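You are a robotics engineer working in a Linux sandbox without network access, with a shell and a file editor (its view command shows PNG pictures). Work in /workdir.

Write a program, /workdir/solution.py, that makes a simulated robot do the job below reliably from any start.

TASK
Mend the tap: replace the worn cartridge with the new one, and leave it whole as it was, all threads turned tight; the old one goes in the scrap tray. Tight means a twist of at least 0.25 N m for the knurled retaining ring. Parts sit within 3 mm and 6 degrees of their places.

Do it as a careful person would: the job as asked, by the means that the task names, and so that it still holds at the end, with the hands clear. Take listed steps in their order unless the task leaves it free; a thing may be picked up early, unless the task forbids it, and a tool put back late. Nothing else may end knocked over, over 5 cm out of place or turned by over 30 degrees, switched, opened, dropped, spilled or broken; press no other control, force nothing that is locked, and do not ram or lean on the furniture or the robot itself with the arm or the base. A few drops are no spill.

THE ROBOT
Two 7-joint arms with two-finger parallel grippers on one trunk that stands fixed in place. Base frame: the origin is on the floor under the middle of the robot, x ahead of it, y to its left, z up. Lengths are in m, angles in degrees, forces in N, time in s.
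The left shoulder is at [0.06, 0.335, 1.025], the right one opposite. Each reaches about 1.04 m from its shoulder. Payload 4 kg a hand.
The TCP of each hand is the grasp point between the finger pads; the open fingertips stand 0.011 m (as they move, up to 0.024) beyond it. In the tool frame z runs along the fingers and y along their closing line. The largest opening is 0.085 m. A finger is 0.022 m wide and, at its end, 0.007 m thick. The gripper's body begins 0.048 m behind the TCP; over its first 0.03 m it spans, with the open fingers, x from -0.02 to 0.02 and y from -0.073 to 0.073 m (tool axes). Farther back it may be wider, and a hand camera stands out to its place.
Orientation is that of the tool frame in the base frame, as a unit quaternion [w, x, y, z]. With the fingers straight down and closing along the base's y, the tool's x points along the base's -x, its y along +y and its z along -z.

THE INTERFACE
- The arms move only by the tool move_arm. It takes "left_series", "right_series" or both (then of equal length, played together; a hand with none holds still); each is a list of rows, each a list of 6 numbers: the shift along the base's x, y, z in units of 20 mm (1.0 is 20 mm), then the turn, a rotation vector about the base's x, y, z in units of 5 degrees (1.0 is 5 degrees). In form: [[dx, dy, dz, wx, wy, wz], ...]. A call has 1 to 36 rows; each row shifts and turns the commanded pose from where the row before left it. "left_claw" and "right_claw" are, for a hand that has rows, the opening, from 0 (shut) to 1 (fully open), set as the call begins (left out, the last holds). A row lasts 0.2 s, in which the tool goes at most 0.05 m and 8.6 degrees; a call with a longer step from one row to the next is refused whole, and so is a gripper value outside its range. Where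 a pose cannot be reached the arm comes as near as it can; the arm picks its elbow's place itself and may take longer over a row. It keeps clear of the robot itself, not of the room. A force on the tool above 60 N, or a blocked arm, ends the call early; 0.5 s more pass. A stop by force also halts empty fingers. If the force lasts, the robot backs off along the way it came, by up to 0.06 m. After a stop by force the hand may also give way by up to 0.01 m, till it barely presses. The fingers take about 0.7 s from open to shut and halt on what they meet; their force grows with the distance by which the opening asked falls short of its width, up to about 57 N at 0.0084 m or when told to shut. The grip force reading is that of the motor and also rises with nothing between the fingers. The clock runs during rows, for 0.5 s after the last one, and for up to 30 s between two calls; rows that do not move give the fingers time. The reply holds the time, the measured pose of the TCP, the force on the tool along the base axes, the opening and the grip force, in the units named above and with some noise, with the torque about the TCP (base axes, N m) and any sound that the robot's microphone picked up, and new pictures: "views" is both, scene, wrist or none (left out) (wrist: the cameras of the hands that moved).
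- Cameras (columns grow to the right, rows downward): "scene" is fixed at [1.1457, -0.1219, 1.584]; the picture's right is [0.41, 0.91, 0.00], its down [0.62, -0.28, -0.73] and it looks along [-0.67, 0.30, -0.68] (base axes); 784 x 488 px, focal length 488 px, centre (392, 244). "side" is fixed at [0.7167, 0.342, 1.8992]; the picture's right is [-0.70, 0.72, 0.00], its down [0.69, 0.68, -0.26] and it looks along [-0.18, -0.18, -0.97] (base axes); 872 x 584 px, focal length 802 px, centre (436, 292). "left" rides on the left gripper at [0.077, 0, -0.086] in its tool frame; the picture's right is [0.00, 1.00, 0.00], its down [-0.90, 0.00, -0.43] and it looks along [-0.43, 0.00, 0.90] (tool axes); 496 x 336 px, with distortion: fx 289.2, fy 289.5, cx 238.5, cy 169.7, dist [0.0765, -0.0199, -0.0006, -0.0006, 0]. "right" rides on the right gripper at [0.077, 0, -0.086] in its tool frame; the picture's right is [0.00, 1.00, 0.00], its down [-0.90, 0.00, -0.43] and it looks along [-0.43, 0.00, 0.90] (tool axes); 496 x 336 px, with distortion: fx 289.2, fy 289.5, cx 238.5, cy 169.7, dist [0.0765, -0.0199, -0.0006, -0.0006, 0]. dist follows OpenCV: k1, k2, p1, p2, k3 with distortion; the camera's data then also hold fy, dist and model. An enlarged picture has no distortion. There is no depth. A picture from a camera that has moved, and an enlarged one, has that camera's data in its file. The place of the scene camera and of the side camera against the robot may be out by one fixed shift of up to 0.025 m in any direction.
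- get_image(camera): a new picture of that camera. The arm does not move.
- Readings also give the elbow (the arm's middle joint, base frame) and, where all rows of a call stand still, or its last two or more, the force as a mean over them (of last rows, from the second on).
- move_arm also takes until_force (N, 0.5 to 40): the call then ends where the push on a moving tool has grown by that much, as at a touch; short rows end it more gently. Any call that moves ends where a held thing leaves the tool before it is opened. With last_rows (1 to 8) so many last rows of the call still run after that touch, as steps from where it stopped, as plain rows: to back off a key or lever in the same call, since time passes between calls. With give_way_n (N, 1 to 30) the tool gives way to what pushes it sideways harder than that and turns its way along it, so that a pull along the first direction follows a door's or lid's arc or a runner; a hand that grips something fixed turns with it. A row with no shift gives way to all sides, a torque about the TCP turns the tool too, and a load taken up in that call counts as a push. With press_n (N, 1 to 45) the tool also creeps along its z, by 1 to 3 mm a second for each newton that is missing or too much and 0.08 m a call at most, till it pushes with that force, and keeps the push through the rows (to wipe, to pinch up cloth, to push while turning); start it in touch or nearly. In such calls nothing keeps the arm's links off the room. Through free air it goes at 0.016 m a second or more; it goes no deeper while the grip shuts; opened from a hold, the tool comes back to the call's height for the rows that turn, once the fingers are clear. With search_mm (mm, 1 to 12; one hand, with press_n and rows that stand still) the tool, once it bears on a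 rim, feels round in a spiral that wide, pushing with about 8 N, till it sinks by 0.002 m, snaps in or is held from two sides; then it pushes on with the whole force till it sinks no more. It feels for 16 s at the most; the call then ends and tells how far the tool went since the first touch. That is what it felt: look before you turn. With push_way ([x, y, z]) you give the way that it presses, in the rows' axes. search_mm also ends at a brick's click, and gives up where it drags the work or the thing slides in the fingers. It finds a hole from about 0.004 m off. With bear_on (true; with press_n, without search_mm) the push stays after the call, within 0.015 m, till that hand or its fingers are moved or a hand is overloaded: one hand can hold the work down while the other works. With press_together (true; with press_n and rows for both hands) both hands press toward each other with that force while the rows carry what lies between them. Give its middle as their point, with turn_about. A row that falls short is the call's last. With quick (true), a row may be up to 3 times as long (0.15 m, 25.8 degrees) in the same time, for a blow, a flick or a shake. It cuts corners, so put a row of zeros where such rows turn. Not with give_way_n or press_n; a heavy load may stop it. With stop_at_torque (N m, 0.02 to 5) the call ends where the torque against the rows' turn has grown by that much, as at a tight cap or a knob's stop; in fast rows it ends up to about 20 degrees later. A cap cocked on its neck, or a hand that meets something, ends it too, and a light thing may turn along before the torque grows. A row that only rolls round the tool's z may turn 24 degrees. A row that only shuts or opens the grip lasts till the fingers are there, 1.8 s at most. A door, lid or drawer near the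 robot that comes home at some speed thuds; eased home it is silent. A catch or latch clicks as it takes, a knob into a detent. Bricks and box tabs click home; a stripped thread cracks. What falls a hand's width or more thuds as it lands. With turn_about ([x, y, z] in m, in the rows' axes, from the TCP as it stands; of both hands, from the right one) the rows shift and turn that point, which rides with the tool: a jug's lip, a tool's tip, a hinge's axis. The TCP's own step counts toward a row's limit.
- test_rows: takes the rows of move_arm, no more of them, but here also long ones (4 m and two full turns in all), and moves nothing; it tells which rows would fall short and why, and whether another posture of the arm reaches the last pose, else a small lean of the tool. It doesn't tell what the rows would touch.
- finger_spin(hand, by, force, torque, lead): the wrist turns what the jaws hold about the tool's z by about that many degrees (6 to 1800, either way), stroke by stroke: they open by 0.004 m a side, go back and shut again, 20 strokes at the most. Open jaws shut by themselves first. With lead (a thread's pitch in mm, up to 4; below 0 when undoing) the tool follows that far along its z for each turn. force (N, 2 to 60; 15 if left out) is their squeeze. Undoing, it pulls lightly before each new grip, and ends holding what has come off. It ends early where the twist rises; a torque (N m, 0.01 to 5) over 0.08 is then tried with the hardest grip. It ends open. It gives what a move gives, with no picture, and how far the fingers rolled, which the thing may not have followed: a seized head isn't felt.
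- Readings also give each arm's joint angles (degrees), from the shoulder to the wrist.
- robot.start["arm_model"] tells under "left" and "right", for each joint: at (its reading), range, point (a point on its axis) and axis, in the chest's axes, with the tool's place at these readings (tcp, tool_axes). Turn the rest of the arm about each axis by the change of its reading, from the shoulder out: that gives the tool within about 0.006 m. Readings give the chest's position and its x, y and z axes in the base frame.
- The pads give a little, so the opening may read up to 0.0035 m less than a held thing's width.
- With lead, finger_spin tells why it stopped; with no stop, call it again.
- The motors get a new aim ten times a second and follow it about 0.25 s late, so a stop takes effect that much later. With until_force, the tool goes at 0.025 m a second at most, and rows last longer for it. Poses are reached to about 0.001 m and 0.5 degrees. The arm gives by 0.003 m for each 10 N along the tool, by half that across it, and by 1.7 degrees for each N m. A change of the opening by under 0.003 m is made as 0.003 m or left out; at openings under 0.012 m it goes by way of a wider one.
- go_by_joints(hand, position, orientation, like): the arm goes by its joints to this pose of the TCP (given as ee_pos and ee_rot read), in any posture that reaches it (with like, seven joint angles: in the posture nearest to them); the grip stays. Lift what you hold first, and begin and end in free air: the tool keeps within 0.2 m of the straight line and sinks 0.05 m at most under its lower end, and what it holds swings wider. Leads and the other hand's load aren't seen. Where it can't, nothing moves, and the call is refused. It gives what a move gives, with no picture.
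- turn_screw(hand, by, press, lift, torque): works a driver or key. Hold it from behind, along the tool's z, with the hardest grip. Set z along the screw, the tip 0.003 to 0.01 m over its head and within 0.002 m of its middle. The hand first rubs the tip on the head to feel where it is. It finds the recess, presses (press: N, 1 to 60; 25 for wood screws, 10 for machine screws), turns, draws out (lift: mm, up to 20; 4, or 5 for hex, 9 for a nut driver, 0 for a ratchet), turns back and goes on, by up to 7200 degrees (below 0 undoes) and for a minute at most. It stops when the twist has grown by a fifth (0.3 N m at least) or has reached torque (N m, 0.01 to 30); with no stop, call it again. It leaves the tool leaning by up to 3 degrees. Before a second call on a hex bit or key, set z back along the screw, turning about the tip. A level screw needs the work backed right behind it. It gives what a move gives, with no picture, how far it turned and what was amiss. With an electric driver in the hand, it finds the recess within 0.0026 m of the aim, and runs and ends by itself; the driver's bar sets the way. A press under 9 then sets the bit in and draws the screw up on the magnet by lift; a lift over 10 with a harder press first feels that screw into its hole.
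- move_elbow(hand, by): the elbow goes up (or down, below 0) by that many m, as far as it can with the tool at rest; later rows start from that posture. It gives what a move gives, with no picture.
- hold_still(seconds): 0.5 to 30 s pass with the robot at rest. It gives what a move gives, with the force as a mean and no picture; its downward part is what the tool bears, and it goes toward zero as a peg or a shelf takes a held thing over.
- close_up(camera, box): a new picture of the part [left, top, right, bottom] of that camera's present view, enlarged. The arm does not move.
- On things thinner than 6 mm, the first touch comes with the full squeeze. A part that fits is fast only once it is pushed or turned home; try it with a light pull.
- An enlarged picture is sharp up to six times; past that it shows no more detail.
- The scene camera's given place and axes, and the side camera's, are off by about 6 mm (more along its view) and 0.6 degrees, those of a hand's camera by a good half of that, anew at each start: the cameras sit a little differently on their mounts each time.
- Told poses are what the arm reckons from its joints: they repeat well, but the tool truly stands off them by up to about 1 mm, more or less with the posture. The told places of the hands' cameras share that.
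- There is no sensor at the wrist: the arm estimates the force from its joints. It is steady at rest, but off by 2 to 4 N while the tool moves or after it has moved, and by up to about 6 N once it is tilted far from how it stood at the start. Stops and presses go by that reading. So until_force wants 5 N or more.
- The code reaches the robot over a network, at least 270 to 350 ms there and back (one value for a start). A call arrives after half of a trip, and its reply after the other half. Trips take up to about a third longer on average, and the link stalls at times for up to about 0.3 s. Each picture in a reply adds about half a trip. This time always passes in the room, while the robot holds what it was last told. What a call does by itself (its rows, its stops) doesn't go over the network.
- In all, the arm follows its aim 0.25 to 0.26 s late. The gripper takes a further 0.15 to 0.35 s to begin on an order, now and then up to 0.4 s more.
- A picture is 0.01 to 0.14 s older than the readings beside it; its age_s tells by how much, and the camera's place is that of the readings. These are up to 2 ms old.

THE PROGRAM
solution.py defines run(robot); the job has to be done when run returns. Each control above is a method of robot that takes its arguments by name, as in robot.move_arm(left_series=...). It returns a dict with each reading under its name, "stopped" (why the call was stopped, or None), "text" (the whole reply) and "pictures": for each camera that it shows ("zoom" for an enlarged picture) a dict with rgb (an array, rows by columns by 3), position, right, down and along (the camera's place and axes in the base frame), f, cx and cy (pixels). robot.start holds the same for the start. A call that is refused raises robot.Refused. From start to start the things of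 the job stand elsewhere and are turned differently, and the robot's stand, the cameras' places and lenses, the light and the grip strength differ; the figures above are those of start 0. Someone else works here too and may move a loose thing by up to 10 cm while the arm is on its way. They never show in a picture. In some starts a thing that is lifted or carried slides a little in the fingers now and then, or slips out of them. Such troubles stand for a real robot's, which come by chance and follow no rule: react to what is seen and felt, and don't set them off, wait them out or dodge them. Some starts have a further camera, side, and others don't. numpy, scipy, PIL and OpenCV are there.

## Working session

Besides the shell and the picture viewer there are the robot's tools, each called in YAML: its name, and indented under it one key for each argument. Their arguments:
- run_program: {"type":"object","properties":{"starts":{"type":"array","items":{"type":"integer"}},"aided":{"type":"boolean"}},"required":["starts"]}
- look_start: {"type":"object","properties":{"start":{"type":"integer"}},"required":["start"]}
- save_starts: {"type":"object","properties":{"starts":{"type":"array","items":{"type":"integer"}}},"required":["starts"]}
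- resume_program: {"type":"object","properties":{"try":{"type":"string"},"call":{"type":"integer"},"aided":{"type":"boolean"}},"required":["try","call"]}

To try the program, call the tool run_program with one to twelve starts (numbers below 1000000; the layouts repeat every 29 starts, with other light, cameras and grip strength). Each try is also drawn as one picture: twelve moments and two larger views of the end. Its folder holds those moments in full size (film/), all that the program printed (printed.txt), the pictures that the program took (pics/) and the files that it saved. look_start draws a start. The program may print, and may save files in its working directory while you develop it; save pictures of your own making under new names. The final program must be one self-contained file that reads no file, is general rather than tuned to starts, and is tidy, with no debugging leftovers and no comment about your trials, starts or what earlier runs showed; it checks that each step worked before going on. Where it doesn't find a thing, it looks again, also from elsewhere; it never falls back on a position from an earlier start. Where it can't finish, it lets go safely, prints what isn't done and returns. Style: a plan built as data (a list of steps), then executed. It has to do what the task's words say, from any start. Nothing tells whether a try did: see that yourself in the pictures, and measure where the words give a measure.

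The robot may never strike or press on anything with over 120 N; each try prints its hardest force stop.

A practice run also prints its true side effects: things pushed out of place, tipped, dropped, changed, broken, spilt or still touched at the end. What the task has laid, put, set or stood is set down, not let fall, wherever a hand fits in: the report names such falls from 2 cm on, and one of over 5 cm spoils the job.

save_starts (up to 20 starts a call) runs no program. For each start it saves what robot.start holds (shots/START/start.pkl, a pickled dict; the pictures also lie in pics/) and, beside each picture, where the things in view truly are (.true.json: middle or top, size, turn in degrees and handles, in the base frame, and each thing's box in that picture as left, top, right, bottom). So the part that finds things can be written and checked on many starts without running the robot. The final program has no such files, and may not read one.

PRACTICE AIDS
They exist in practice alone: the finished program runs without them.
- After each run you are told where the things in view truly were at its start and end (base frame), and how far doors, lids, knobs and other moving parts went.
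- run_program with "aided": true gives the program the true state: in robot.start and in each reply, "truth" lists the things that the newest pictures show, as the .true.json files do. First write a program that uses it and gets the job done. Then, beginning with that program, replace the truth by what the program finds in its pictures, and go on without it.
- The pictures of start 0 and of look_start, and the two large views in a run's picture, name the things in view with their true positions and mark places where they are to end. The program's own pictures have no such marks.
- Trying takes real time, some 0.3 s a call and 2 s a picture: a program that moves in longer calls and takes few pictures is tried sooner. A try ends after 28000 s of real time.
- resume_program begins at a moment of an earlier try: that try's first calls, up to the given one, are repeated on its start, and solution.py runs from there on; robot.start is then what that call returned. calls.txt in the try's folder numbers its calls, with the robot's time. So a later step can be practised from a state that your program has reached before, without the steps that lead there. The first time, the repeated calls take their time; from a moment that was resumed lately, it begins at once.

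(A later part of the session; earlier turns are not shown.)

```bash
cd /workdir && cat dev/p2.py
```

```text
# ---------------------------------------------------------------- shapes

class Shape:
    """The edges that a thing shows, in its own frame: z is its axis, the origin is at its foot.

    rims are level circles (radius, height, y of the middle). lines are straight edges (start, end, sign),
    brighter to their left with sign 1, darker with -1, either with 0. bars are cylinders (start, end,
    radius); so are rods, but those only take up room and hide what lies behind them.
    """

    GAP = 0.002

    def __init__(self, rims=(), bars=(), lines=(), rods=()):
        self.rims, self.lines = list(rims), list(lines)
        self.bars, self.rods = ([(np.array(start, float), np.array(end, float), radius) for start, end, radius in kind]
                                for kind in (bars, [*rods, *bars]))
        rows = [np.zeros((0, 7))] + [self.line(*line) for line in lines]
        for radius, height, y in rims:
            angles = np.linspace(0, 360, max(12, int(6.3 * radius / self.GAP)), endpoint=False)
            rows.append(np.c_[radius * heading(angles) + [0, y, height], heading(angles + 90), 0 * angles])
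        self.edges = np.concatenate(rows)
        self.points = np.concatenate([self.edges] + [row for eye in np.eye(3) for row in self.flanks(eye)])[:, :3]

    def line(self, start, end, sign):
        along = np.subtract(end, start)
        count = max(2, int(norm(along) / self.GAP))
        points = start + np.outer(np.arange(0.5, count) / count, along)
        return np.c_[points, np.tile([*along / norm(along), sign], (count, 1))]

    def flanks(self, eye):
        """The lines along which the sight from eye grazes the bars."""
        for start, end, radius in self.bars:
            axis = (end - start) / norm(end - start)
            aside = np.cross(axis, eye - start)
            share = radius / max(norm(aside), 1e-9)
            for side in (-1, 1) if share < 0.5 else ():
                offset = share * (side * np.sqrt(1 - share ** 2) * aside + share * np.cross(aside, axis))
                yield self.line(start + offset, end + offset, 0)

    def outline(self, eye):
        """Points, tangents and signs of the edges that are in sight from eye."""
        rows = np.concatenate([self.edges, *self.flanks(eye)])
        rows = rows[~self.hides(rows[:, :3], eye)]
        return rows[:, :3], rows[:, 3:6], rows[:, 6]

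    def hides(self, points, eye):
        hidden = np.zeros(len(points), bool)
        for start, end, radius in self.rods:
            length = norm(end - start)
            axis = (end - start) / length
            offset, ray = points - start, eye - points
            level, rise = offset @ axis, ray @ axis + 1e-9
            enter, leave = np.sort(np.clip([-level / rise, (length - level) / rise], 0, 1), 0)
            offset, ray = offset - np.outer(level, axis), ray - np.outer(rise, axis)
            nearest = np.clip(-(offset * ray).sum(1) / ((ray * ray).sum(1) + 1e-12), enter, leave)
            hidden |= (leave - enter > 1e-3) & (norm(offset + nearest[:, None] * ray, axis=1) < radius - 3e-4)
        return hidden


def drum(radius, low, high):
    return low * UP, high * UP, radius


def rectangle(box, height, sign):
    left, right, low, high = box
    corners = np.array([[left, low, height], [right, low, height], [right, high, height], [left, high, height]])
    return [(corners[k - 1], corners[k], sign) for k in range(4)]


@dataclass(frozen=True, eq=False)
class Part:
    """A part of the tap. Heights on the tap are those of the part's foot over the bench."""
    name: str
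    shape: Shape
    width: float  # between the fingers
    tips: float  # how high over its foot the fingertips take it when it stands
    seat: float  # on the tap, when home
    proud: float  # how much higher it may rest when it is only set on
    free: float  # on the tap, where it hangs clear of all that is under it
    waist: float  # where along its axis the pads take it when it has fallen over
    floor: float  # and how far the fingertips stay over what it lies on

    def sunk(self):
        """Its shape on the tap, whose body hides what is down in the bore."""
        body = drum(0.021, -self.seat, BORE_TOP - self.seat)
        return Shape(self.shape.rims, self.shape.bars, rods=self.shape.rods + [body])

    def middle(self, pose):
        return carried(pose, self.shape.points).mean(-2)

    def lowest(self, pose):
        return min(pose[2, 3], carried(pose, self.shape.points)[:, 2].min())

    def resting(self, axes):
        """The pose with these axes in which it rests on the origin."""
        pose = frame(axes=axes)
        return frame(-np.r_[self.middle(pose)[:2], self.lowest(pose)], axes)


HUB_RIMS = [(0.0161, 0.034, 0), (0.0201, 0.0299, 0), (0.0026, 0.0341, -0.004), (0.0026, 0.0341, 0.004)]
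LEVER = [((0.02, y, 0.03), (0.0585, y, 0.03), 0.004) for y in (-0.0035, 0.0035, 0)]
HANDLE = Part("handle", Shape(HUB_RIMS + [(0.0202, 0, 0)], rods=LEVER[2:], bars=[
                  drum(0.0201, 0, 0.0299), *LEVER[:2], ((0.058, -0.005, 0.03), (0.058, 0.005, 0.03), 0.004)]),
              width=0.0392, tips=0.004, seat=0.124, proud=0.004, free=0.159, waist=0.008, floor=0.014)
HUB = replace(HANDLE, shape=Shape(HUB_RIMS[:2] + [(0.0202, 0, 0)], [drum(0.0201, 0, 0.0299)]))
RING = Part("ring", Shape([(0.0251, 0.0195, 0), (0.0127, 0.0195, 0), (0.0254, 0, 0), (0.0228, 0, 0)],
                          [drum(0.0253, 0, 0.018)]),
            width=0.0495, tips=0.0025, seat=0.102, proud=0.007, free=0.159, waist=0.013, floor=0.0025)
WORN = Part("worn cartridge", Shape([(0.0175, z, 0) for z in (0.003, 0.007, 0.035)]
                                    + [(0.0121, z, 0) for z in (0.043, 0.048, 0.0522)] + [(0.0034, 0.0705, 0)],
                                    [drum(0.0175, 0, 0.035), drum(0.0121, 0.035, 0.0522), drum(0.0046, 0.053, 0.069)]),
            width=0.024, tips=0.040, seat=0.078, proud=0.004, free=0.130, waist=0.049, floor=0.0025)
NEW = replace(WORN, name="new cartridge")
PITCH, BORE_TOP = 0.0015, 0.112

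# The tap's x axis is its spout; it stands on a dark plate that bears a white label.
PLATE, LABEL, PLATE_TOP = (-0.0855, 0.0855, -0.0553, 0.0855), (-0.0757, 0.0757, 0.0321, 0.0809), 0.012
TAP_RODS = [drum(0.026, 0, 0.122), ((0.02, 0, 0.075), (0.187, 0, 0.113), 0.014)]
TAP = Shape(lines=rectangle(LABEL, PLATE_TOP, 1) + rectangle(PLATE, 0.0095, -1),
            rods=TAP_RODS + [drum(0.02, 0.1, 0.154), ((0.02, 0, 0.151), (0.064, 0, 0.151), 0.01)])
WHOLE_TAP = Shape(rims=[(radius, HANDLE.seat + height, y) for radius, height, y in HUB_RIMS],
                  lines=TAP.lines, rods=TAP.rods)
TRAY, TRAY_FLOOR = (-0.06, 0.06, -0.05, 0.05), 0.004


# ---------------------------------------------------------------- pictures

class View:
    """A picture with its camera. mount is the live correction of a hand camera's told pose."""

    def __init__(self, picture, mount=np.zeros(6), tool=None, opening=0.0):
        self.picture, self.mount, self.tool = picture, mount, tool
        self.rgb = picture["rgb"].astype(np.float32)
        self.told = frame(picture["position"], np.column_stack([picture[k] for k in ("right", "down", "along")]))
        self.smooth = cv2.GaussianBlur(np.sqrt(self.rgb + 4) * 16, (0, 0), 0.8)
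        self.clear = np.ones(self.rgb.shape[:2], np.float32)
        if tool is not None:
            for side, block in itertools.product((-1, 1), finger_blocks(opening)):
                self.blank(carried(tool, grid(*block) * [1, side, 1]))

    def blank(self, corners):
        """Leave out what lies behind a thing with these corners."""
        cv2.fillConvexPoly(self.clear, cv2.convexHull(self.project(corners).round().astype(np.int32)), 0)

    @property
    def pose(self):
        return nudged(self.told, self.mount)

    def shows(self, points):
        return sample(self.clear, self.project(np.atleast_2d(points))) > 0.99

    def grain(self):
        """The direction of the edge at each pixel, as a vector of twice its angle, short where it is faint."""
        soft = cv2.GaussianBlur(self.smooth, (0, 0), 0.7)
        across, down = (cv2.Sobel(soft, cv2.CV_32F, *order) / 8 for order in ((1, 0), (0, 1)))
        xx, yy, xy = (across * across).mean(2), (down * down).mean(2), (across * down).mean(2)
        return np.dstack([xx - yy, 2 * xy]) * (self.clear / (xx + yy + 12))[..., None]

    def project(self, points):
        pose, lens = self.pose, self.picture
        x, y, depth = np.moveaxis((points - pose[:3, 3]) @ pose[:3, :3], -1, 0)
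        x, y = x / np.maximum(depth, 0.005), y / np.maximum(depth, 0.005)
        if lens.get("dist") is not None:
            k1, k2, p1, p2, k3 = lens["dist"]
            r2 = np.minimum(x * x + y * y, 2.0)
            gain = 1 + r2 * (k1 + r2 * (k2 + r2 * k3))
            x, y = (x * gain + 2 * p1 * x * y + p2 * (r2 + 2 * x * x),
                    y * gain + 2 * p2 * x * y + p1 * (r2 + 2 * y * y))
        return np.stack([lens["f"] * x + lens["cx"], lens.get("fy", lens["f"]) * y + lens["cy"]], -1) - 0.5

    def scale(self, point):
        """Pixels to the metre at a point."""
        return self.picture["f"] / max((point - spot(self.pose)) @ self.pose[:3, 2], 0.02)

    def normals(self, points, tangents):
        """The pixels of edge points and their unit normals, toward the edges' left as seen from above."""
        pixels = self.project(points)
        along = self.project(points + 1e-4 * tangents) - pixels
        return pixels, along[..., ::-1] * [1, -1] / (norm(along, axis=-1, keepdims=True) + 1e-12)

    def from_above(self, centre, half, step):
        """The picture laid onto the level square about centre: its points, colours and where it is known."""
        side = span(half, step)
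        points = (centre + grid(side, side, [0])).reshape(len(side), len(side), 3)
        return points, sample(self.rgb, self.project(points)), self.shows(points)


def fingertips(opening):
    """How far the fingertips stand beyond the TCP."""
    return 0.0243 - 1.85 * opening ** 2


def finger_blocks(opening):
    """The x, y and z ranges, in tool axes, of the boxes that one finger and its knuckle fill."""
    inner = opening / 2
    return [((-0.012, 0.012), (inner, inner + 0.010), (-0.03, fingertips(opening) + 0.001)),
            ((-0.016, 0.016), (inner + 0.006, inner + 0.02), (-0.04, fingertips(opening) - 0.028)),
            ((-0.020, 0.020), (inner + 0.006, 0.075), (-0.05, -0.03))]


def sample(image, pixels):
    """The image at these pixels; zero outside it."""
    shape = pixels.shape[:-1] + image.shape[2:]
    if not pixels.size:
        return np.zeros(shape, np.float32)
    flat = pixels.reshape(-1, pixels.shape[-2], 2).astype(np.float32)
    return cv2.remap(image, flat, None, cv2.INTER_LINEAR).reshape(shape)


def seen_outline(view, shape, pose):
    return shape.outline(spot(inverse(pose) @ view.pose))


def find_edges(view, shape, pose, reach):
    """For each outline point in sight: the point, the edge found within reach of it, its normal and weight."""
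    points, tangents, signs = seen_outline(view, shape, pose)
    pixels, normals = view.normals(carried(pose, points), tangents @ pose[:3, :3].T)
    reach = max(reach * view.scale(spot(pose)), 2.0)
    steps = span(reach + 1, 0.5)
    probes = pixels[:, None] + steps[:, None] * normals[:, None]
    sideways = normals[:, None, ::-1] * [1, -1]
    profile = sum(sample(view.smooth, probes + k * sideways) for k in (-1, 0, 1)) / 3
    slope = np.gradient(profile, 0.5, axis=1)
    strength = np.where(signs[:, None] == 0, norm(slope, axis=2) / 1.73, signs[:, None] * slope.mean(2))
    before, middle, after = strength[:, :-2], strength[:, 1:-1], strength[:, 2:]
    peaks = (middle > before) & (middle >= after) & (middle > 1.5)
    worth = peaks * np.sqrt(np.abs(middle)) * np.exp(-(steps[1:-1] / reach) ** 2)
    rows, peak = np.arange(len(points)), worth.argmax(1)
    before, middle, after = before[rows, peak], middle[rows, peak], after[rows, peak]
    shift = steps[1:-1][peak] + 0.25 * (after - before) / np.maximum(2 * middle - before - after, 1e-6)
    found = worth[rows, peak] > 0
    weight = found * np.abs(middle) / (np.abs(middle) + 4)
    keep = sample(view.clear, probes[:, np.abs(steps) <= 2]).min(1) > 0.99
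    return points[keep], (pixels + (found * shift)[:, None] * normals)[keep], normals[keep], weight[keep]


def misses(view, pose, edges):
    points, pixels, normals, _ = edges
    return ((view.project(carried(pose, points)) - pixels) * normals).sum(1)


def refine(views, shape, start, play, reaches=(0.003, 0.002, 0.001, 0.001), mount_play=None):
    """Fit a pose to the edges, and give it with the share of the outline that lies on one.

    play says how far the pose may be out, along and about the base's axes. With mount_play the
    correction of the camera's mount is fitted too.
    """
    mount = views[0].mount
    values = np.zeros(6) if mount_play is None else np.r_[np.zeros(6), mount / mount_play]

    def apply(values):
        if mount_play is not None:
            mount[:] = values[6:] * mount_play
        return shifted(start, values[:6] * play)

    def errors(values):
        pose = apply(values)
        gaps = np.concatenate([misses(view, pose, found) for view, found in zip(views, edges)])
        return np.r_[weights * gaps / np.sqrt(1 + np.abs(gaps) / slack + (gaps / slack) ** 2 / 4), values]

    for reach in reaches:
        edges = [find_edges(view, shape, apply(values), reach) for view in views]
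        weights = np.concatenate([found[3] for found in edges]) * 2
        slack = max(0.5, reach * views[0].scale(spot(start)) / 2)
        values = least_squares(errors, values, max_nfev=8).x
    pose = apply(values)
    on_edge = np.concatenate([
        (found[3] > 0) & (np.abs(misses(view, pose, found)) < 0.6 + view.scale(spot(pose)) / 8000)
        for view, found in zip(views, edges)])
    return pose, on_edge.sum() / max(len(on_edge), 40)


def agreement(view, pixels, normals):
    """How well outlines, given by their pixels and normals, run along the edges in the picture: -1 to 1."""
    x, y = np.moveaxis(normals, -1, 0)
    along = (sample(view.grain, pixels) * np.stack([x * x - y * y, 2 * x * y], -1)).sum((-2, -1))
    return along / np.maximum(sample(view.clear, pixels).sum(-1), 0.8 * pixels.shape[-2])


def best_of(view, shape, poses):
    """Of poses that lie close together, the one whose outline runs best along the edges, with its score."""
    points, tangents, _ = seen_outline(view, shape, poses[len(poses) // 2])
    scores = agreement(view, *view.normals(carried(poses, points), tangents @ np.swapaxes(poses[:, :3, :3], 1, 2)))
    return scores.max(), poses[scores.argmax()]


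def block(half, step, heights=(0,)):
    return grid(span(half, step), span(half, step), heights)


def slide(views, shape, pose, shifts):
    """Slide a pose by the shift at which its outline fits best, and give it with its score."""
    scores = 0
    for view in views:
        points, tangents, _ = seen_outline(view, shape, pose)
        points = carried(pose, points[::2])
        pixels, normals = np.float32(view.normals(points, tangents[::2] @ pose[:3, :3].T))
        moves = np.float32(view.project(points.mean(0) + shifts) - view.project(points.mean(0)))
        scores += agreement(view, pixels + moves[:, None], normals) / len(views)
    return scores.max(), frame(shifts[scores.argmax()]) @ pose


def merit(views, shape, start, play, reaches):
    """Fit a pose, and rate it by both the place and the direction of the edges."""
    pose, _ = refine(views, shape, start, np.array(play), reaches)
    pose = best_of(views[0], shape, pose @ upright(0 * UP, span(6, 0.5)))[1]
    pose, share = refine(views, shape, pose, np.array(play), (0.0005,))
    return (share + np.mean([best_of(view, shape, pose[None])[0] for view in views])) / 2, pose


def best(fits):
    """Of pairs of a score and a pose, the one that scores highest."""
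    return max(fits, key=lambda fit: fit[0])


def ranked(fits, count=None):
    """The poses of the best fits."""
    return [pose for _, pose in sorted(fits, key=lambda fit: -fit[0])[:count]]


def match_tap(view, centre, half, step=0.003):
    """The score and the pose at which plate and label fit best, on the bench within half of centre."""
    margin = round(0.125 / step)
    points, rgb, known = view.from_above(centre + PLATE_TOP * UP, half + margin * step, step)
    level = cv2.GaussianBlur(np.log(rgb[..., 0] + 10), (0, 0), 0.9)
    slope = np.dstack(np.gradient(level)) * cv2.erode(known.astype(np.float32), np.ones((5, 5)))[..., None]
    slope /= norm(slope, axis=2, keepdims=True) + 0.05
    edges, tangents, signs = Shape(lines=TAP.lines).outline(UP)
    fits = []
    for yaw in range(0, 360, 5):
        template = np.zeros((2 * margin + 1, 2 * margin + 1, 2), np.float32)
        cells = np.round(edges @ turn(yaw * UP).T / step).astype(int) + margin
        np.add.at(template, (cells[:, 0], cells[:, 1]), (signs[:, None] * tangents @ turn((yaw + 90) * UP).T)[:, :2])
        scores = cv2.matchTemplate(slope, template, cv2.TM_CCORR) / len(edges)
        row, column = np.unravel_index(scores.argmax(), scores.shape)
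        fits.append((scores.max(), upright(points[row + margin, column + margin] - PLATE_TOP * UP, yaw)))
    return best(fits)


def is_red(rgb):
    return rgb[..., 0] > 1.7 * rgb[..., 1:].max(-1) + 8


def is_blue(rgb):
    return rgb[..., 2] > np.maximum(1.5 * rgb[..., 0], 1.2 * rgb[..., 1]) + 6


def patches(view, colour, centre, half, shorter, longer, step=0.002):
    """Poses of the patches of a colour, level with centre, whose sides lie within the given ranges."""
    points, rgb, known = view.from_above(centre, half, step)
    mask = cv2.morphologyEx((colour(rgb) & known).astype(np.uint8), cv2.MORPH_CLOSE, np.ones((4, 4)))
    mask = cv2.morphologyEx(mask, cv2.MORPH_OPEN, np.ones((5, 5)))
    found = []
    for contour in cv2.findContours(mask, cv2.RETR_EXTERNAL, cv2.CHAIN_APPROX_SIMPLE)[0]:
        corners = points[0, 0] + step * np.c_[cv2.boxPoints(cv2.minAreaRect(contour))[:, ::-1], np.zeros(4)]
        short, long = sorted([corners[1] - corners[0], corners[2] - corners[1]], key=norm)
        if (shorter[0] < norm(short) < shorter[1] and longer[0] < norm(long) < longer[1]
                and cv2.contourArea(contour) * step ** 2 > 0.55 * norm(short) * norm(long)):
            found.append(upright(corners.mean(0), bearing(long)))
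    return sorted(found, key=lambda pose: norm(spot(pose) - centre))


def tray_patches(view, ground, half):
    found = patches(view, is_red, ground + 0.02 * UP, half, (0.088, 0.135), (0.108, 0.16))
    return [raised(pose, -0.02) for pose in found]


def blue_patches(view, ground, half):
    found = patches(view, is_blue, ground + 0.028 * UP, half, (0.02, 0.05), (0.025, 0.1))
    return [raised(pose, -0.028) for pose in found]


def colour_fits(view, part, pose):
    """The new cartridge is blue, and no other part is."""
    points = carried(pose, 0.015 * heading(np.arange(0, 360, 15)) + 0.034 * UP)
    pixels = view.project(points[view.shows(points)])
    return len(pixels) > 4 and (is_blue(sample(view.rgb, pixels)).mean() > 0.35) == (part is NEW)


def tilts(most, step=10):
    """Turns that tilt the vertical all ways, by up to most."""
    return [turn(tilt * heading(way)) for tilt in range(0, most + 1, step)
            for way in np.linspace(0, 360, max(1, round(360 * np.sin(np.radians(tilt)) / step)), endpoint=False)]


def guesses_from(views, part, body, poses):
    """Polish the first few poses of a part's round body that differ from each other, and find a handle's lever."""
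    kept = []
    for pose in poses:
        if all(pose[:3, 2] @ other[:3, 2] < 0.93 or norm(spot(pose) - spot(other)) > 0.02 for other in kept):
            kept.append(pose)
    for pose in kept[:8]:
        middle = frame(body.points[:, 2].mean() * UP)
        pose = best([slide(views, body, pose @ middle @ frame(axes=axes) @ inverse(middle),
                           block(0.003, 0.001, span(0.002, 0.001))) for axes in tilts(8, 4)])[1]
        yield best([slide(views, part.shape, pose @ upright(0 * UP, yaw), block(0, 1))
                    for yaw in range(0, 360 if part is HANDLE else 1, 4)])[1]


def held_pose(view, close, part, expected):
    """The score and the pose of a held part, which may have slid down and swung between the pads."""
    pad = view.tool @ frame((fingertips(part.width) - 0.007) * UP)
    slides = grid(span(0.005, 0.001), [0], span(0.007, 0.001) + 0.004, [0], [0], [0])
    guesses = [best_of(view, part.shape, nudged(pad, slides + [0, 0, 0, 0, swing, 0]) @ inverse(pad) @ expected)
               for swing in span(21, 3)]
    fits = [merit([close], part.shape, start, [0.001, 0.001, 0.001, 1.5, 1.5, 1.5], (0.0015, 0.001, 0.0005))
            for start in [expected] + ranked(guesses, 3)]
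    return max(fits, key=lambda fit: fit[0] - 3 * norm(spot(fit[1]) - spot(expected)))
```

```bash
cd /workdir && cat dev/p3.py
```

```text
# ---------------------------------------------------------------- arms

FULL_OPENING = 0.085
GIVE = 1.7  # degrees that the arm gives for each N m
STILL = [0.0] * 6


def attitude(yaw, lean=(0, 0, 0)):
    """Fingers down, turned by yaw and then leant; the camera stands on the side opposite to yaw."""
    return turn(lean) @ turn(np.multiply.outer(yaw, UP)) @ FINGERS_DOWN


def leant(yaw, lean):
    """The attitude at a yaw, leant about the closing line so that the fingers point to the camera's side."""
    return attitude(yaw, lean * heading(yaw + 90))


def yaw_and_lean(pose):
    hinge = np.cross(-UP, pose[:3, 2])
    lean = hinge / max(norm(hinge), 1e-9) * np.degrees(np.arctan2(norm(hinge), -pose[2, 2]))
    return bearing(turn(-lean) @ pose[:3, 1]) - 90, lean


class Linkage:
    """An arm's joints, to tell which poses it reaches with its elbow up."""

    def __init__(self, start, name):
        model, chest = start["arm_model"][name], frame(start["chest position"], np.transpose(start["chest axes"]))
        self.rest, self.limits = np.array(model["at"], float), np.array(model["range"], float)
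        self.points = carried(chest, model["point"])
        self.axes = np.array(model["axis"]) @ chest[:3, :3].T
        self.axes /= norm(self.axes, axis=1, keepdims=True)
        self.tool = chest @ frame(model["tcp"], Rotation.from_matrix(np.transpose(model["tool_axes"])).as_matrix())
        _, points, axes = self.chain(np.zeros(7))
        self.shoulder, self.swing, self.roll = points[1], np.sign(axes[0, 2]), np.sign(axes[6, 2])

    def chain(self, angles):
        pose, points, axes = np.eye(4), [], []
        for point, axis, spin in zip(self.points, self.axes, turn(self.axes * (angles - self.rest)[:, None])):
            points.append(pose[:3, :3] @ point + pose[:3, 3])
            axes.append(pose[:3, :3] @ axis)
            pose = pose @ frame(point - spin @ point, spin)
        return pose @ self.tool, np.array(points), np.array(axes)

    def azimuth(self, point):
        return bearing(point - self.shoulder)

    def twist(self, pose):
        """How far the wrist is turned from its middle, where the camera is on the far side."""
        return wrap(yaw_and_lean(pose)[0] - self.azimuth(spot(pose)) - 180)

    def posture(self, goal):
        """Joint angles for a pose, with the elbow bent and no joint near its stop, or None."""
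        low, high = self.limits[:, 0] + 5, self.limits[:, 1] - 5
        angles = np.array([self.swing * self.azimuth(spot(goal)), 30, 0, 60, 0, 90, -self.roll * self.twist(goal)])
        for _ in range(30):
            angles = np.clip(angles, low, high)
            pose, points, axes = self.chain(angles)
            error = np.r_[spot(goal) - spot(pose), 0.3 * np.radians(turn_between(pose[:3, :3], goal[:3, :3]))]
            if norm(error) < 3e-4:
                return angles if angles[3] > 14 else None
            effect = np.r_[np.cross(axes, spot(pose) - points).T, 0.3 * axes.T] * [1, 1, 0, 1, 1, 1, 1]
            change = np.degrees(effect.T @ np.linalg.solve(effect @ effect.T + 1e-4 * np.eye(6), error))
            angles = angles + change * min(1, 20 / np.abs(change).max())
        return None


class Arm:
    """One arm with its gripper and camera. aim is the pose that it was last told to take."""

    def __init__(self, robot, name):
        self.robot, self.name, self.reply = robot, name, robot.start
        self.linkage = Linkage(robot.start, name)
        self.aim = self.pose
        self.mount = np.zeros(6)
        self.sounds = []

    def reading(self, name):
        return np.array(self.reply[f"{self.name}_{name}"])

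    @property
    def pose(self):
        return frame(self.reading("ee_pos"), Rotation.from_quat(np.roll(self.reading("ee_rot"), -1)).as_matrix())

    @property
    def opening(self):
        return float(self.reading("width"))

    @property
    def torque(self):
        """The torque on the tool about the vertical: the mean of what is read and of what the arm's give tells."""
        return (self.reading("wrist_torque")[2] + turn_between(self.aim[:3, :3], self.pose[:3, :3])[2] / GIVE) / 2

    def note(self, reply, aim=None):
        """Keep a reply's readings and sounds, and tell why its call was stopped."""
        self.reply = reply
        self.aim = self.pose if aim is None or reply["stopped"] or "out of reach" in reply["text"] else aim
        for line in reply["text"].splitlines():
            if line.startswith("heard:"):
                self.sounds += re.findall("snap|pop", line)
        if "left the tool" in reply["text"]:
            raise Slip("it slipped out of the fingers")
        return reply["stopped"]

    def play(self, rows, opening=None, **options):
        rows, aim = np.array(rows, float), self.aim
        for row in rows:
            aim = frame(spot(aim) + 0.02 * row[:3], turn(5 * row[3:]) @ aim[:3, :3])
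        options[f"{self.name}_series"] = rows.tolist()
        if opening is not None:
            options[f"{self.name}_claw"] = float(min(opening / FULL_OPENING, 1.0))
        return self.note(self.robot.move_arm(**options), None if "press_n" in options else aim)

    def grip(self, opening):
        self.play([STILL], opening)

    def shift(self, rise=0.0, yaw=0.0, rows=1, **options):
        """Rise and turn from the present aim, and let the tool settle."""
        return self.play([[0, 0, rise / 0.02 / rows, 0, 0, yaw / 5 / rows]] * rows + [STILL], **options)

    def spin(self, **options):
        return self.note(self.robot.finger_spin(hand=self.name, **options))

    def go(self, goal, pace, opening=None, **options):
        """Play the rows to goal, turning the wrist the way its joint allows; tell why they were stopped."""
        start, linkage = self.aim, self.linkage
        (yaw, lean), (_, end_lean) = yaw_and_lean(start), yaw_and_lean(goal)
        twist = -linkage.roll * self.reading("joint angles")[6]
        twist += wrap(linkage.twist(start) - twist)
        swing = linkage.twist(goal) - twist + wrap(linkage.azimuth(spot(goal)) - linkage.azimuth(spot(start)))
        way = spot(goal) - spot(start)
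        count = int(np.ceil(max(1, norm(way) / pace, np.hypot(swing, norm(end_lean - lean)) / 8)))
        axes = [attitude(yaw + swing * t, lean + (end_lean - lean) * t) for t in np.linspace(0, 1, count + 1)]
        rows = [np.r_[way / count / 0.02, turn_between(a, b) / 5] for a, b in zip(axes, axes[1:])] + [STILL]
        for first in range(0, len(rows), 36):
            stopped = self.play(rows[first:first + 36], opening, **options)
            if stopped:
                return stopped
        return None

    def move(self, goal, opening=None, pace=0.03, slack=0.004):
        """Go straight to a pose through free air, or to within slack of it."""
        if np.allclose(goal, self.aim, atol=1e-4) and (opening is None or abs(opening - self.opening) < 0.002):
            return
        for _ in range(3):
            stopped = self.go(goal, pace, opening)
            if stopped:
                raise Trouble(f"the arm was stopped: {stopped}")
            if norm(spot(self.pose) - spot(goal)) < 0.002 and norm(turn_between(self.pose[:3, :3], goal[:3, :3])) < 1.2:
                return
            self.aim = self.pose
        if norm(spot(self.pose) - spot(goal)) > slack:
            raise Trouble("the arm does not get to its pose")

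    def feel_to(self, goal, pace=0.002):
        """Go slowly toward a pose; tell whether something was met on the way."""
        return bool(self.go(goal, pace, until_force=7))

    def swing_to(self, goal):
        """Go to a pose by the joints, into the posture with the elbow up."""
        angles = self.linkage.posture(goal)
        if angles is None:
            raise Trouble("the pose is out of reach")
        quaternion = np.roll(Rotation.from_matrix(goal[:3, :3]).as_quat(), 1)
        stopped = self.note(self.robot.go_by_joints(hand=self.name, position=spot(goal).tolist(),
                                                    orientation=quaternion.tolist(), like=angles.tolist()))
        if stopped:
            raise Trouble(f"the arm was stopped: {stopped}")

    def lift_elbow(self):
        """Bring the elbow back up if long turns of the wrist have swung it aside."""
        if abs(self.reading("joint angles")[2]) > 45:
            self.note(self.robot.move_elbow(hand=self.name, by=0.2))

    def rest(self):
        """Stand the hand high at its own side, with the camera toward the work."""
        side = np.sign(self.linkage.shoulder[1])
        self.swing_to(frame([0.30, 0.50 * side, 1.24], leant(-55 * side, -20)))

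    def view(self, picture):
        return View(picture, self.mount, self.pose, self.opening)

    def look(self):
        return self.view(self.robot.get_image(camera=self.name)["pictures"][self.name])

    def enlarge(self, view, point, half):
        """An enlarged picture of what lies within half of a point in the present view."""
        size = np.array(view.rgb.shape[1::-1])
        reach = np.clip(half * view.scale(point) * size / size[1], size / 12, size / 2)
        middle = np.clip(view.project(point), reach, size - reach)
        box = np.r_[middle - reach, middle + reach].astype(int).tolist()
        return self.view(self.robot.close_up(camera=self.name, box=box)["pictures"]["zoom"])
```

```bash
cd /workdir && sed -n 1,480p dev/p4.py
```

```text
# ---------------------------------------------------------------- room on the bench

LYING = 0.015  # about how high over the bench the middle of a fallen part is


class Ground:
    """A map of where the bench is bare wood, round the tap. Each view has a vote on what it shows."""
    HALF, STEP = 0.42, 0.002

    def __init__(self, tap, views):
        self.centre = spot(tap)
        maps = [view.from_above(self.centre, self.HALF, self.STEP) for view in views]
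        self.points = maps[0][0]
        local = carried(inverse(tap), self.points)
        self.under_tap = inside(local, widened(PLATE, 0.006)) | inside(local, (0, 0.19, -0.014, 0.014))
        self.border = inside(local, widened(PLATE, 0.035)) & ~inside(local, widened(PLATE, 0.012))
        samples = np.concatenate([rgb[known & self.border & (rgb.max(2) < 250)] for _, rgb, known in maps])
        self.wood = np.median(self.yellowness(samples))
        self.votes = self.to_thing = self.to_brink = np.zeros(self.border.shape)

    @staticmethod
    def yellowness(rgb):
        return np.log((rgb[..., 1] + 10) / (rgb[..., 2] + 10))

    def hidden(self, view, rods, height=0.0):
        """The cells that the rods hide from a view, with a margin."""
        points = self.points.reshape(-1, 3) + height * UP
        return morph(Shape(rods=rods).hides(points, spot(view.pose)).reshape(self.border.shape), cv2.MORPH_DILATE, 9)

    def add(self, view, rods):
        _, rgb, known = view.from_above(self.centre, self.HALF, self.STEP)
        known = morph(known, cv2.MORPH_ERODE, 9) & ~self.hidden(view, rods)
        rgb = cv2.GaussianBlur(cv2.morphologyEx(rgb, cv2.MORPH_CLOSE, np.ones((3, 3))), (0, 0), 0.8)
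        sharp = norm(np.gradient(np.log(rgb[..., 2] + 10)), axis=0) > 0.11
        yellow, glare = self.yellowness(rgb) - self.wood, rgb[..., 1] > 235
        thing = morph(sharp | (yellow > 0.15) | (yellow < -0.09) & ~glare, cv2.MORPH_CLOSE, 7)
        self.vote(known * np.where(thing, -1.1, np.where(glare, 0.3, 1.0)))

    def avoid(self, point):
        self.vote(-4 * (self.distances(point) < 0.03))

    def vote(self, votes):
        self.votes = np.clip(self.votes + votes, -2, 2)
        taken = morph((self.votes <= 0) | self.under_tap, cv2.MORPH_OPEN, 3)
        labels = cv2.connectedComponents(np.uint8(~taken))[1]
        bare = np.isin(labels, labels[self.border]) & ~taken
        wide = morph(bare, cv2.MORPH_OPEN, 9) | self.under_tap
        bench = cv2.fillConvexPoly(np.uint8(wide), cv2.convexHull(cv2.findNonZero(np.uint8(wide))), 1)
        self.to_thing, self.to_brink = (
            self.STEP * cv2.distanceTransform(np.pad(np.uint8(mask), 1), cv2.DIST_L2, 5)[1:-1, 1:-1]
            for mask in (bare, bench))

    def distances(self, point):
        return norm((self.points - point)[..., :2], axis=2)

    def cells(self, points):
        cells = np.round((points - self.points[0, 0])[..., :2] / self.STEP).astype(int)
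        return tuple(np.moveaxis(np.clip(cells, 0, len(self.points) - 1), -1, 0))

    def room(self, points):
        """How far it is from each point to the nearest thing on the bench, or to its edge."""
        return self.to_thing[self.cells(points)]

    def inland(self, points):
        """How far it is from each point to the bench's edge."""
        return self.to_brink[self.cells(points)]

    def harm(self, points, heights):
        """How bad it would be for a part to fall from these heights onto these points."""
        return heights * (1 + 40 * lack(self.room(points), 0.06)) + 25 * lack(self.inland(points), 0.04 + heights)

    def slopes(self, view, rods):
        """How the colours slope in a view, at the height of a lying part; where it shows, and where rods hide it."""
        _, rgb, known = view.from_above(self.centre + LYING * UP, self.HALF, self.STEP)
        slopes = np.dstack(np.gradient(cv2.GaussianBlur(np.log(rgb + 10), (0, 0), 0.8), axis=(0, 1)))
        hidden = self.hidden(view, rods, LYING)
        return slopes * ~hidden[..., None], morph(known, cv2.MORPH_ERODE, 7), hidden

    def changes(self, views, rods, old_views, old_rods):
        """For each cell, the share of the views that show something new there, against old ones from their poses."""
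        changed, shown = 0, 0.3
        for view, old_view in zip(views, old_views):
            (now, known, hidden), (then, was_known, _) = self.slopes(view, rods), self.slopes(old_view, old_rods)
            known &= was_known & ~hidden
            new = norm(now - then, axis=2) > 0.14 + 0.4 * cv2.dilate(norm(then, axis=2), np.ones((3, 3)))
            changed, shown = changed + morph(new & known, cv2.MORPH_CLOSE, 9) * known, shown + known
        return changed / shown

    def news(self, changes, near):
        """The places on the bench that have changed most, those near a point first."""
        heat = cv2.GaussianBlur(changes * (self.to_brink > 0), (0, 0), 0.012 / self.STEP)
        weight = np.exp(-self.distances(near) / 0.5)
        for _ in range(4):
            cell = np.unravel_index((heat * weight).argmax(), heat.shape)
            if heat[cell] > 0.12:
                yield self.points[cell]
            heat[self.distances(self.points[cell]) < 0.05] = 0


def morph(mask, kind, size):
    return cv2.morphologyEx(np.uint8(mask), kind, cv2.getStructuringElement(cv2.MORPH_ELLIPSE, (size, size))) > 0


def lack(value, wanted):
    return np.maximum(wanted - value, 0)


def hand_balls(opening):
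    """Middles and radii of balls that wrap the fingers, knuckles, body, camera and wrist, in tool axes."""
    half = [(0, opening / 2 + 0.005, 0.010, 0.012), (0, opening / 2 + 0.014, -0.018, 0.018), (0, 0.055, -0.055, 0.022),
            (0.08, 0.02, -0.095, 0.028)]
    balls = [(x, side * y, z, radius) for x, y, z, radius in half for side in (-1, 1)]
    balls = np.array(balls + [(0, 0, -0.09, 0.045), (0, 0, -0.15, 0.048), (0, 0, -0.21, 0.048)])
    return balls[:, :3], balls[:, 3]


def distance_to_rod(points, start, end):
    share = np.clip((points - start) @ (end - start) / norm(end - start) ** 2, 0, 1)
    return norm(points - start - share[..., None] * (end - start), axis=-1)


def grasp_pose(part, pose, yaw, lean):
    """The tool's pose that takes a part with the ends of the pads."""
    axes, angle = leant(yaw, lean), np.radians(abs(lean))
    corner = 0.007 * np.cos(angle) + 0.011 * np.sin(angle)  # how far the fingertips reach under the grip
    if is_standing(pose):
        pad = point_of(pose, part.tips + corner)
    else:
        pad = point_of(pose, part.waist)
        pad[2] = max(pad[2], part.lowest(pose) + part.floor + corner)
    return frame(pad - (fingertips(part.width) - 0.007) * axes[:, 2], axes)


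def setting_lean(in_hand):
    """The hand's lean that sets a part down as nearly upright as it can, and the quarter turns then left."""
    lean = np.degrees(np.arctan2(in_hand[0, 2], -in_hand[2, 2]))
    return next((wrap(lean + 90 * left), abs(left)) for left in (0, 1, -1, 2) if -40 < wrap(lean + 90 * left) < 58)


def backed_off(tool, distance):
    return tool @ frame(-distance * UP)


# ---------------------------------------------------------------- the job

BENCH_GUESS = 0.85  # only to find the tap; its true height is measured there
TRAVEL = 0.215  # the height over the bench at which the empty hand's TCP goes about
LEVELS = np.array([0.06, 0.085, 0.115, 0.143, 0.165])  # and those at which a held part's foot may go
CLUTTER = 0.055  # how high the other things on the bench are taken to be
PLAY = 0.022  # how much wider than a part the fingers open
MOUNT_PLAY = np.array([0.003, 0.003, 0.003, 0.35, 0.35, 0.35])
HOME = 0.0022  # a part that is seen no higher than this over its home is home
TIGHT = 0.25  # N m


class Job:
    """What is known of the work, and the moves and looks that the steps are made of."""

    def __init__(self, robot):
        self.robot = robot
        self.arms = [Arm(robot, name) for name in ("left", "right")]
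        self.arm = self.tap = self.tray = self.ground = None
        self.bench = BENCH_GUESS
        self.poses = {}  # where each part rests; for the held one, where it was taken from
        self.homes = {}  # how high over each seat its part was first seen: so it looks when it is home
        self.held = self.in_hand = None
        self.fallen = set()  # parts that have not been seen since they slipped
        self.blocked = []  # grasps that have just failed
        self.old_views, self.old_rods = [], []  # the bench as it was before the work began

    def on_tap(self, height, yaw=None):
        return upright(point_of(self.tap, height), yaw_of(self.tap) if yaw is None else yaw)

    def is_on_tap(self, pose):
        return apart(pose, self.tap) < 0.02 and pose[2, 3] > self.bench + 0.06

    def is_in_tray(self, part, pose):
        middle = carried(inverse(self.tray), part.middle(pose)[None])[0]
        return inside(middle, widened(TRAY, -0.008)) and middle[2] < 0.045

    def is_seated(self, part, pose):
        return apart(pose, self.tap) < 0.003 and tilt_of(pose) < 6 and abs(self.over_seat(part, pose)) < 0.01

    def over_seat(self, part, pose):
        return pose[2, 3] - point_of(self.tap, part.seat)[2]

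    def shape_of(self, part, pose):
        return part.sunk if self.is_on_tap(pose) else part.shape

    def rods(self, but=None):
        """The room that the tap and its parts take up, wherever they are known to be."""
        things = [(self.tap, TAP_RODS)]
        things += [(self.arm.pose @ self.in_hand if part is self.held else pose, part.shape.rods)
                   for part, pose in self.poses.items() if part is not but and part not in self.fallen]
        return [(*carried(pose, [start, end]), radius) for pose, rods in things for start, end, radius in rods]

    # ---- getting about

    def outward(self, pose):
        """The yaw at which the wrist is in the middle of its range, over a pose."""
        return self.arm.linkage.azimuth(spot(pose)) + 180

    def reaches(self, *tools):
        """Whether the arm can take each of these poses, and rise from it."""
        linkage = self.arm.linkage
        return all(abs(linkage.twist(pose)) < 145 and linkage.posture(pose) is not None
                   for tool in tools for pose in (tool, raised(tool, 0.06)))

    def leaning(self, point, axes, place):
        """The first pose place(axes) that is within reach, with the tool leant ever more outward."""
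        hinge = heading(self.arm.linkage.azimuth(point) - 90)
        for lean in [*range(0, 52, 4), -8, -16, -24]:
            pose = place(turn(lean * hinge) @ axes)
            if self.arm.linkage.posture(pose) is not None:
                return pose
        raise Trouble("the place is out of reach")

    def overhead(self, tool, height=TRAVEL):
        point = np.r_[spot(tool)[:2], self.bench + height]
        return self.leaning(point, tool[:3, :3], lambda axes: frame(point, axes))

    def facing(self, point, yaw, height=TRAVEL, lean=0):
        """A pose at a height over the bench, with the fingers pointing at a point."""
        drop = self.bench + height - point[2]
        return self.leaning(point, leant(yaw, lean), lambda axes: frame(point + axes[:, 2] * drop / axes[2, 2], axes))

    def rise(self):
        """Go up to the height of travel, at first without turning the tool."""
        arm = self.arm
        height = arm.pose[2, 3] - self.bench
        if height < TRAVEL - 0.01:
            arm.move(self.overhead(arm.aim, min(height + 0.055, TRAVEL)), pace=0.012, slack=0.03)
        if height < TRAVEL - 0.065:
            arm.move(self.overhead(arm.aim), slack=0.02)

    def travel(self, tool, opening=None):
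        """Go to a pose with the hand empty."""
        self.rise()
        self.arm.lift_elbow()
        self.arm.move(tool, opening)

    def headroom(self, points, lean):
        """How high over each point the held part's foot has to be, for it and the leaning hand to pass."""
        needed = np.where(self.ground.room(points) < 0.03, LEVELS[1], LEVELS[0])
        flare = np.tan(np.radians(min(lean + 28, 66)))
        for start, end, radius in self.rods(self.held):
            bulge = radius * norm((end - start)[:2]) / norm(end - start)
            for point in np.linspace(start, end, 6):
                gaps = np.maximum(norm((points - point)[..., :2], axis=-1) - radius - 0.065, 0)
                needed = np.maximum(needed, point[2] - self.bench + bulge + 0.015 - gaps / flare)
        return needed

    def route(self, start, end, lean):
        """The corners of a way for the held part's foot that is low, over bare bench and far from its edge."""
        bends = (start + end) / 2 + grid(span(0.12, 0.02), span(0.12, 0.02), [0])
        heights = np.linspace(LEVELS[:, None], LEVELS, 16, axis=-1)
        legs = []  # the cost for each bend, each level at the leg's tip and each level at the bend
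        for tip in start, end:
            path, height = np.linspace(tip, bends, 16, axis=1)[:, None, None], tip[2] - self.bench
            climbs = np.abs(LEVELS - height) * self.ground.harm(tip, (LEVELS + height) / 2)
            legs.append(norm((bends - tip)[:, None, None, :2], axis=-1) * self.ground.harm(path, heights).mean(-1)
                        + climbs[:, None] + 100 * lack(heights, self.headroom(path, lean)).max(-1))
        costs = legs[0].min(1) + legs[1].min(1)
        bend, level = np.unravel_index(costs.argmin(), costs.shape)
        first, last = (leg[bend, :, level].argmin() for leg in legs)
        return np.c_[np.array([start, bends[bend], end])[:, :2], LEVELS[[first, level, last]]]

    def carry(self, tool):
        """Bring the held part to over a pose of the tool."""
        arm, ends = self.arm, (self.arm.aim, tool)
        hangs = [end[2, 3] - self.held.lowest(end @ self.in_hand) for end in ends]
        leans = [yaw_and_lean(end)[1] for end in ends]
        first, bend, last = self.route(*(spot(end) - hang * UP for end, hang in zip(ends, hangs)),
                                       max(map(norm, leans)))
        twist = np.mean([arm.linkage.twist(end) for end in ends])
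        midway = frame(bend, attitude(self.outward(frame(bend)) + twist, np.mean(leans, 0)))
        arm.move(self.overhead(arm.aim, first[2] + hangs[0]), pace=0.012, slack=0.02)
        if apart(*ends) > 0.03:
            arm.move(self.overhead(midway, bend[2] + max(hangs)), pace=0.02, slack=0.02)
        arm.move(self.overhead(tool, last[2] + hangs[1]), pace=0.02)
        if arm.opening < self.held.width - 0.008:
            raise Slip("the fingers are empty")

    def crowding(self, tools, part, opening=None):
        """How much the hand lacks of easy room among all else but a part, on its way down to each of these poses."""
        middles, radii = hand_balls(part.width + PLAY if opening is None else opening)
        balls = carried(tools, middles)
        way = np.array([balls + lift * UP - back * tools[:, None, :3, 2]
                        for lift, back in ((0, 0), (0.04, 0), (0.08, 0), (0, 0.04), (0.04, 0.05), (0.08, 0.05))])
        gaps = np.min([distance_to_rod(way, start, end) - radius for start, end, radius in self.rods(part)], (0, 1))
        gaps = (gaps - radii).min(-1)
        room = np.maximum(self.ground.room(balls), balls[..., 2] - self.bench - CLUTTER) - radii
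        return (lack(gaps, 0.02) + 5 * lack(gaps, 0.004) + 100 * lack(gaps, -0.004)
                + 0.3 * lack(room, 0.012).sum(-1) + lack(room, 0).sum(-1))

    # ---- looking

    def look_at(self, point, yaw, height=TRAVEL, lean=0):
        self.travel(self.facing(point, yaw, height, lean), FULL_OPENING)
        return self.arm.look()

    def looks_round(self, point):
        """Views of a place from above, and then of the bench round it."""
        for twist, way in enumerate([None, *range(0, 360, 60)]):
            place = point if way is None else point + 0.23 * heading(yaw_of(self.tap) + way)
            if way is None or 0.3 < norm((place - self.arm.linkage.shoulder)[:2]) < 0.9:
                yield self.look_at(place, self.outward(frame(place)) + 40 * (twist % 3 - 1), TRAVEL + 0.06)

    def blank_tap(self, view, part):
        """Leave the tall things out of a view: they may hide some of a part on the bench."""
        corners = np.concatenate([heading(np.arange(0, 360, 30)), [UP, -UP]])
        for start, end, radius in self.rods(part):
            points = np.linspace(start, end, 12)
            points = points[points[:, 2] > self.bench + 0.072]
            if len(points):
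                view.blank((points[:, None] + radius * corners).reshape(-1, 3))

    def track_tap(self, view, half=0.0):
        """Follow the tap, which stands loose, by its plate; tell whether that was seen."""
        start = self.tap
        if half:
            guess = match_tap(view, spot(self.tap), half)[1]
            start = frame(spot(guess), turn(wrap(yaw_of(guess) - yaw_of(start)) * UP) @ start[:3, :3])
        pose, share = refine([view], TAP, start, np.array([0.003, 0.003, 0, 0, 0, 2]), (0.005, 0.003, 0.001, 0.001))
        if share < 0.6:
            return not half and self.track_tap(view, 0.12)
        for part, place in self.poses.items():
            if self.is_on_tap(place):
                self.poses[part] = pose @ inverse(self.tap) @ place
        self.tap = pose
        return True

    def enlarge(self, view, part, pose):
        return self.arm.enlarge(view, part.middle(pose), 0.055 if part is HANDLE else 0.04)

    def find(self, view, part, last, wanted=0.55):
        """Place a part that rests about as last says, from the present view; tell whether it does."""
        shape, seated = self.shape_of(part, last), self.is_seated(part, last)
        if not self.is_on_tap(last):
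            self.blank_tap(view, part)
        start = last if seated else slide([view], shape, last, block(0.022, 0.001))[1]
        if part is HANDLE or not is_standing(last):
            pivot = spot(start) if is_standing(last) else part.middle(start)
            start = best_of(view, shape, upright(pivot, span(12, 1)) @ frame(-pivot) @ start)[1]
        close = self.enlarge(view, part, start)
        if not self.is_on_tap(last):
            self.blank_tap(close, part)
        play = [0.001, 0.001, 0.0001, 0, 0, 2] if tilt_of(last) < 3 else [0.001, 0.001, 0.0003, 1, 1, 2]
        if seated:
            heights = part.seat + np.arange(-0.002, 0.01, 0.0005)
            start = best_of(close, shape, upright([point_of(self.tap, z) for z in heights], yaw_of(start)))[1]
            play, wanted = [0.0002, 0.0002, 0.001, 0, 0, 2], 0.46
        score, pose = merit([close], shape, start, play, (0.002, 0.001))
        if score < wanted or not colour_fits(close, part, pose):
            return False
        if seated:
            self.homes.setdefault(part.seat, self.over_seat(part, pose))
        self.poses[part] = pose
        return True

    def fit_freely(self, closes, part, guess):
        score, pose = merit(closes, self.shape_of(part, guess), guess, [0.002, 0.002, 0.001, 3, 3, 3],
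                            (0.003, 0.002, 0.001))
        return score * any(colour_fits(close, part, pose) for close in closes), pose

    def close_looks(self, point):
        """Views of a point from three sides, and their enlargements."""
        views, closes = [], []
        for twist in (-100, 0, 100):
            views.append(self.look_at(point, self.outward(frame(point)) + twist, TRAVEL + 0.015, -15))
            closes.append(self.arm.enlarge(views[-1], point, 0.06))
        return views, closes

    def make_out_on_tap(self, part):
        """The score and the pose of a part, if it is caught on the tap: higher than its seat, or askew."""
        views, closes = self.close_looks(part.middle(self.on_tap(part.seat + 0.01)))
        self.track_tap(views[1])
        body, shifts = (HUB if part is HANDLE else part).sunk, block(0.012, 0.002, np.arange(0, 0.04, 0.002))
        fits = [slide(views, body, frame(point_of(self.tap, part.seat), axes), shifts) for axes in tilts(40)]
        return best([self.fit_freely(closes, part, guess) for guess in guesses_from(views, part, body, ranked(fits))])

    def make_out(self, part, place, changes):
        """The score and the pose of a part, if it is what has changed at a place: it may lie or lean any way."""
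        def if_new(score, pose):
            return score * min(2 * changes[self.ground.cells(carried(pose, body.shape.points))].mean(), 1), pose

        views, closes = self.close_looks(place + LYING * UP)
        for view in views + closes:
            self.blank_tap(view, part)
        body, shifts = HUB if part is HANDLE else part, block(0.024, 0.002, np.linspace(0, PLATE_TOP, 4))
        fits = [if_new(*slide(views, body.shape, frame(place) @ body.resting(axes), shifts)) for axes in tilts(180)]
        return best([if_new(*self.fit_freely(closes, part, guess))
                     for guess in guesses_from(views, part, body.shape, ranked(fits))])

    def search(self, part):
        """Ever more fits of a lost part: on the tap, and then wherever the bench is not as it was."""
        last, views = self.poses[part], []
        if apart(last, self.tap) < 0.1:
            yield self.make_out_on_tap(part)
        for old in self.old_views:
            self.travel(old.tool, FULL_OPENING)
            views.append(self.arm.look())
        changes = self.ground.changes(views, self.rods(part), self.old_views, self.old_rods)
        for place in self.ground.news(changes, spot(last)):
            yield self.make_out(part, place, changes)

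    def locate(self, part, yaw=None):
        """Find a part where it was last, or else search for it."""
        last = self.poses[part]
        if part not in self.fallen:
            view = self.look_at(np.r_[part.middle(last)[:2], self.bench], self.outward(last) if yaw is None else yaw)
            if apart(view.tool, self.tap) < 0.1:
                self.track_tap(view)
            if self.find(view, part, self.poses[part]):
                return self.poses[part]
        self.fallen.add(part)
        score, pose = 0, None
        for fit in self.search(part):
            score, pose = best([(score, pose), fit])
            if score > 0.62:
                break
        if score < 0.38:
            raise Trouble(f"the {part.name} is not to be seen")
        self.fallen.discard(part)
        self.poses[part] = pose
        return pose

    def inspect(self, part):
        """How much higher than home a part stands on the tap."""
        pose = self.locate(part)
        if not self.is_seated(part, pose):
            raise Trouble(f"the {part.name} does not sit on the tap")
        return self.over_seat(part, pose) - self.homes.get(part.seat, 0)

    def find_tray(self):
        for view in self.looks_round(spot(self.tray)):
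            found = tray_patches(view, spot(self.tray), 0.26)
            if found:
                self.tray = found[0]
                return view
        raise Trouble("the scrap tray is not to be seen")

    def tray_cover(self, view):
        """The share of the tray's floor, as far as a view can show it, that is not red."""
        points, rgb, known = view.from_above(point_of(self.tray, 0.015), 0.07, 0.002)
        floor = known & inside(carried(inverse(self.tray), points), widened(TRAY, -0.012))
        hidden = Shape(rods=self.rods() if self.held else ()).hides(points[floor], spot(view.pose))
        return (~is_red(rgb[floor][~hidden])).sum() / max((~hidden).sum(), 1)

    # ---- taking and letting go

    def tool_for(self, pose):
        """The tool's pose that brings the held part to a pose."""
        return pose @ inverse(self.in_hand)

    def grasps(self, part, pose):
        """Yaws and leans at which the fingers can take a part, each with a cost."""
        yaws = dict.fromkeys(self.outward(pose) + np.arange(-120, 121, 20), 0)
        if is_standing(pose):
            if part is HANDLE:  # on the flats of its hub, best with the lever under the camera
                yaws = {yaw_of(pose) + side * angle: cost for side in (-1, 1)
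                        for angle, cost in ((168.75, 0), (146.25, 0.004), (11.25, 0.008), (33.75, 0.012))}
            return [(yaw, lean, cost + 0.0012 * abs(lean)) for yaw, cost in yaws.items() for lean in range(-36, 55, 6)]
        if tilt_of(pose) < 135:
            yaws = bearing(pose[:3, 2]) + [0, 180]
        elif part is HANDLE:
            yaws = yaw_of(pose) + [-90, 90]
        if part is WORN:  # it may lie in the tray as it lies now
            return [(yaw, lean, 0.0012 * abs(lean)) for yaw in yaws for lean in range(-36, 55, 6)]
        return [(yaw, lean, 0.0001 * abs(lean) + 0.05 * setting_lean(leant(yaw, lean).T @ pose[:3, :3])[1])
                for yaw in yaws for lean in range(-38, 57, 4)]

    def choose_grasp(self, part, pose):
        """The yaw and the lean of a grasp that is clear of other things and brings the part on its way, or None."""
        options = np.array(self.grasps(part, pose))
        tools = np.array([grasp_pose(part, pose, yaw, lean) for yaw, lean, _ in options])
        costs = options[:, 2] + 0.00005 * np.abs(wrap(options[:, 0] - self.outward(pose)))
        costs += 0.05 * np.abs(tools[:, :3, 1] @ pose[:3, 2])
```

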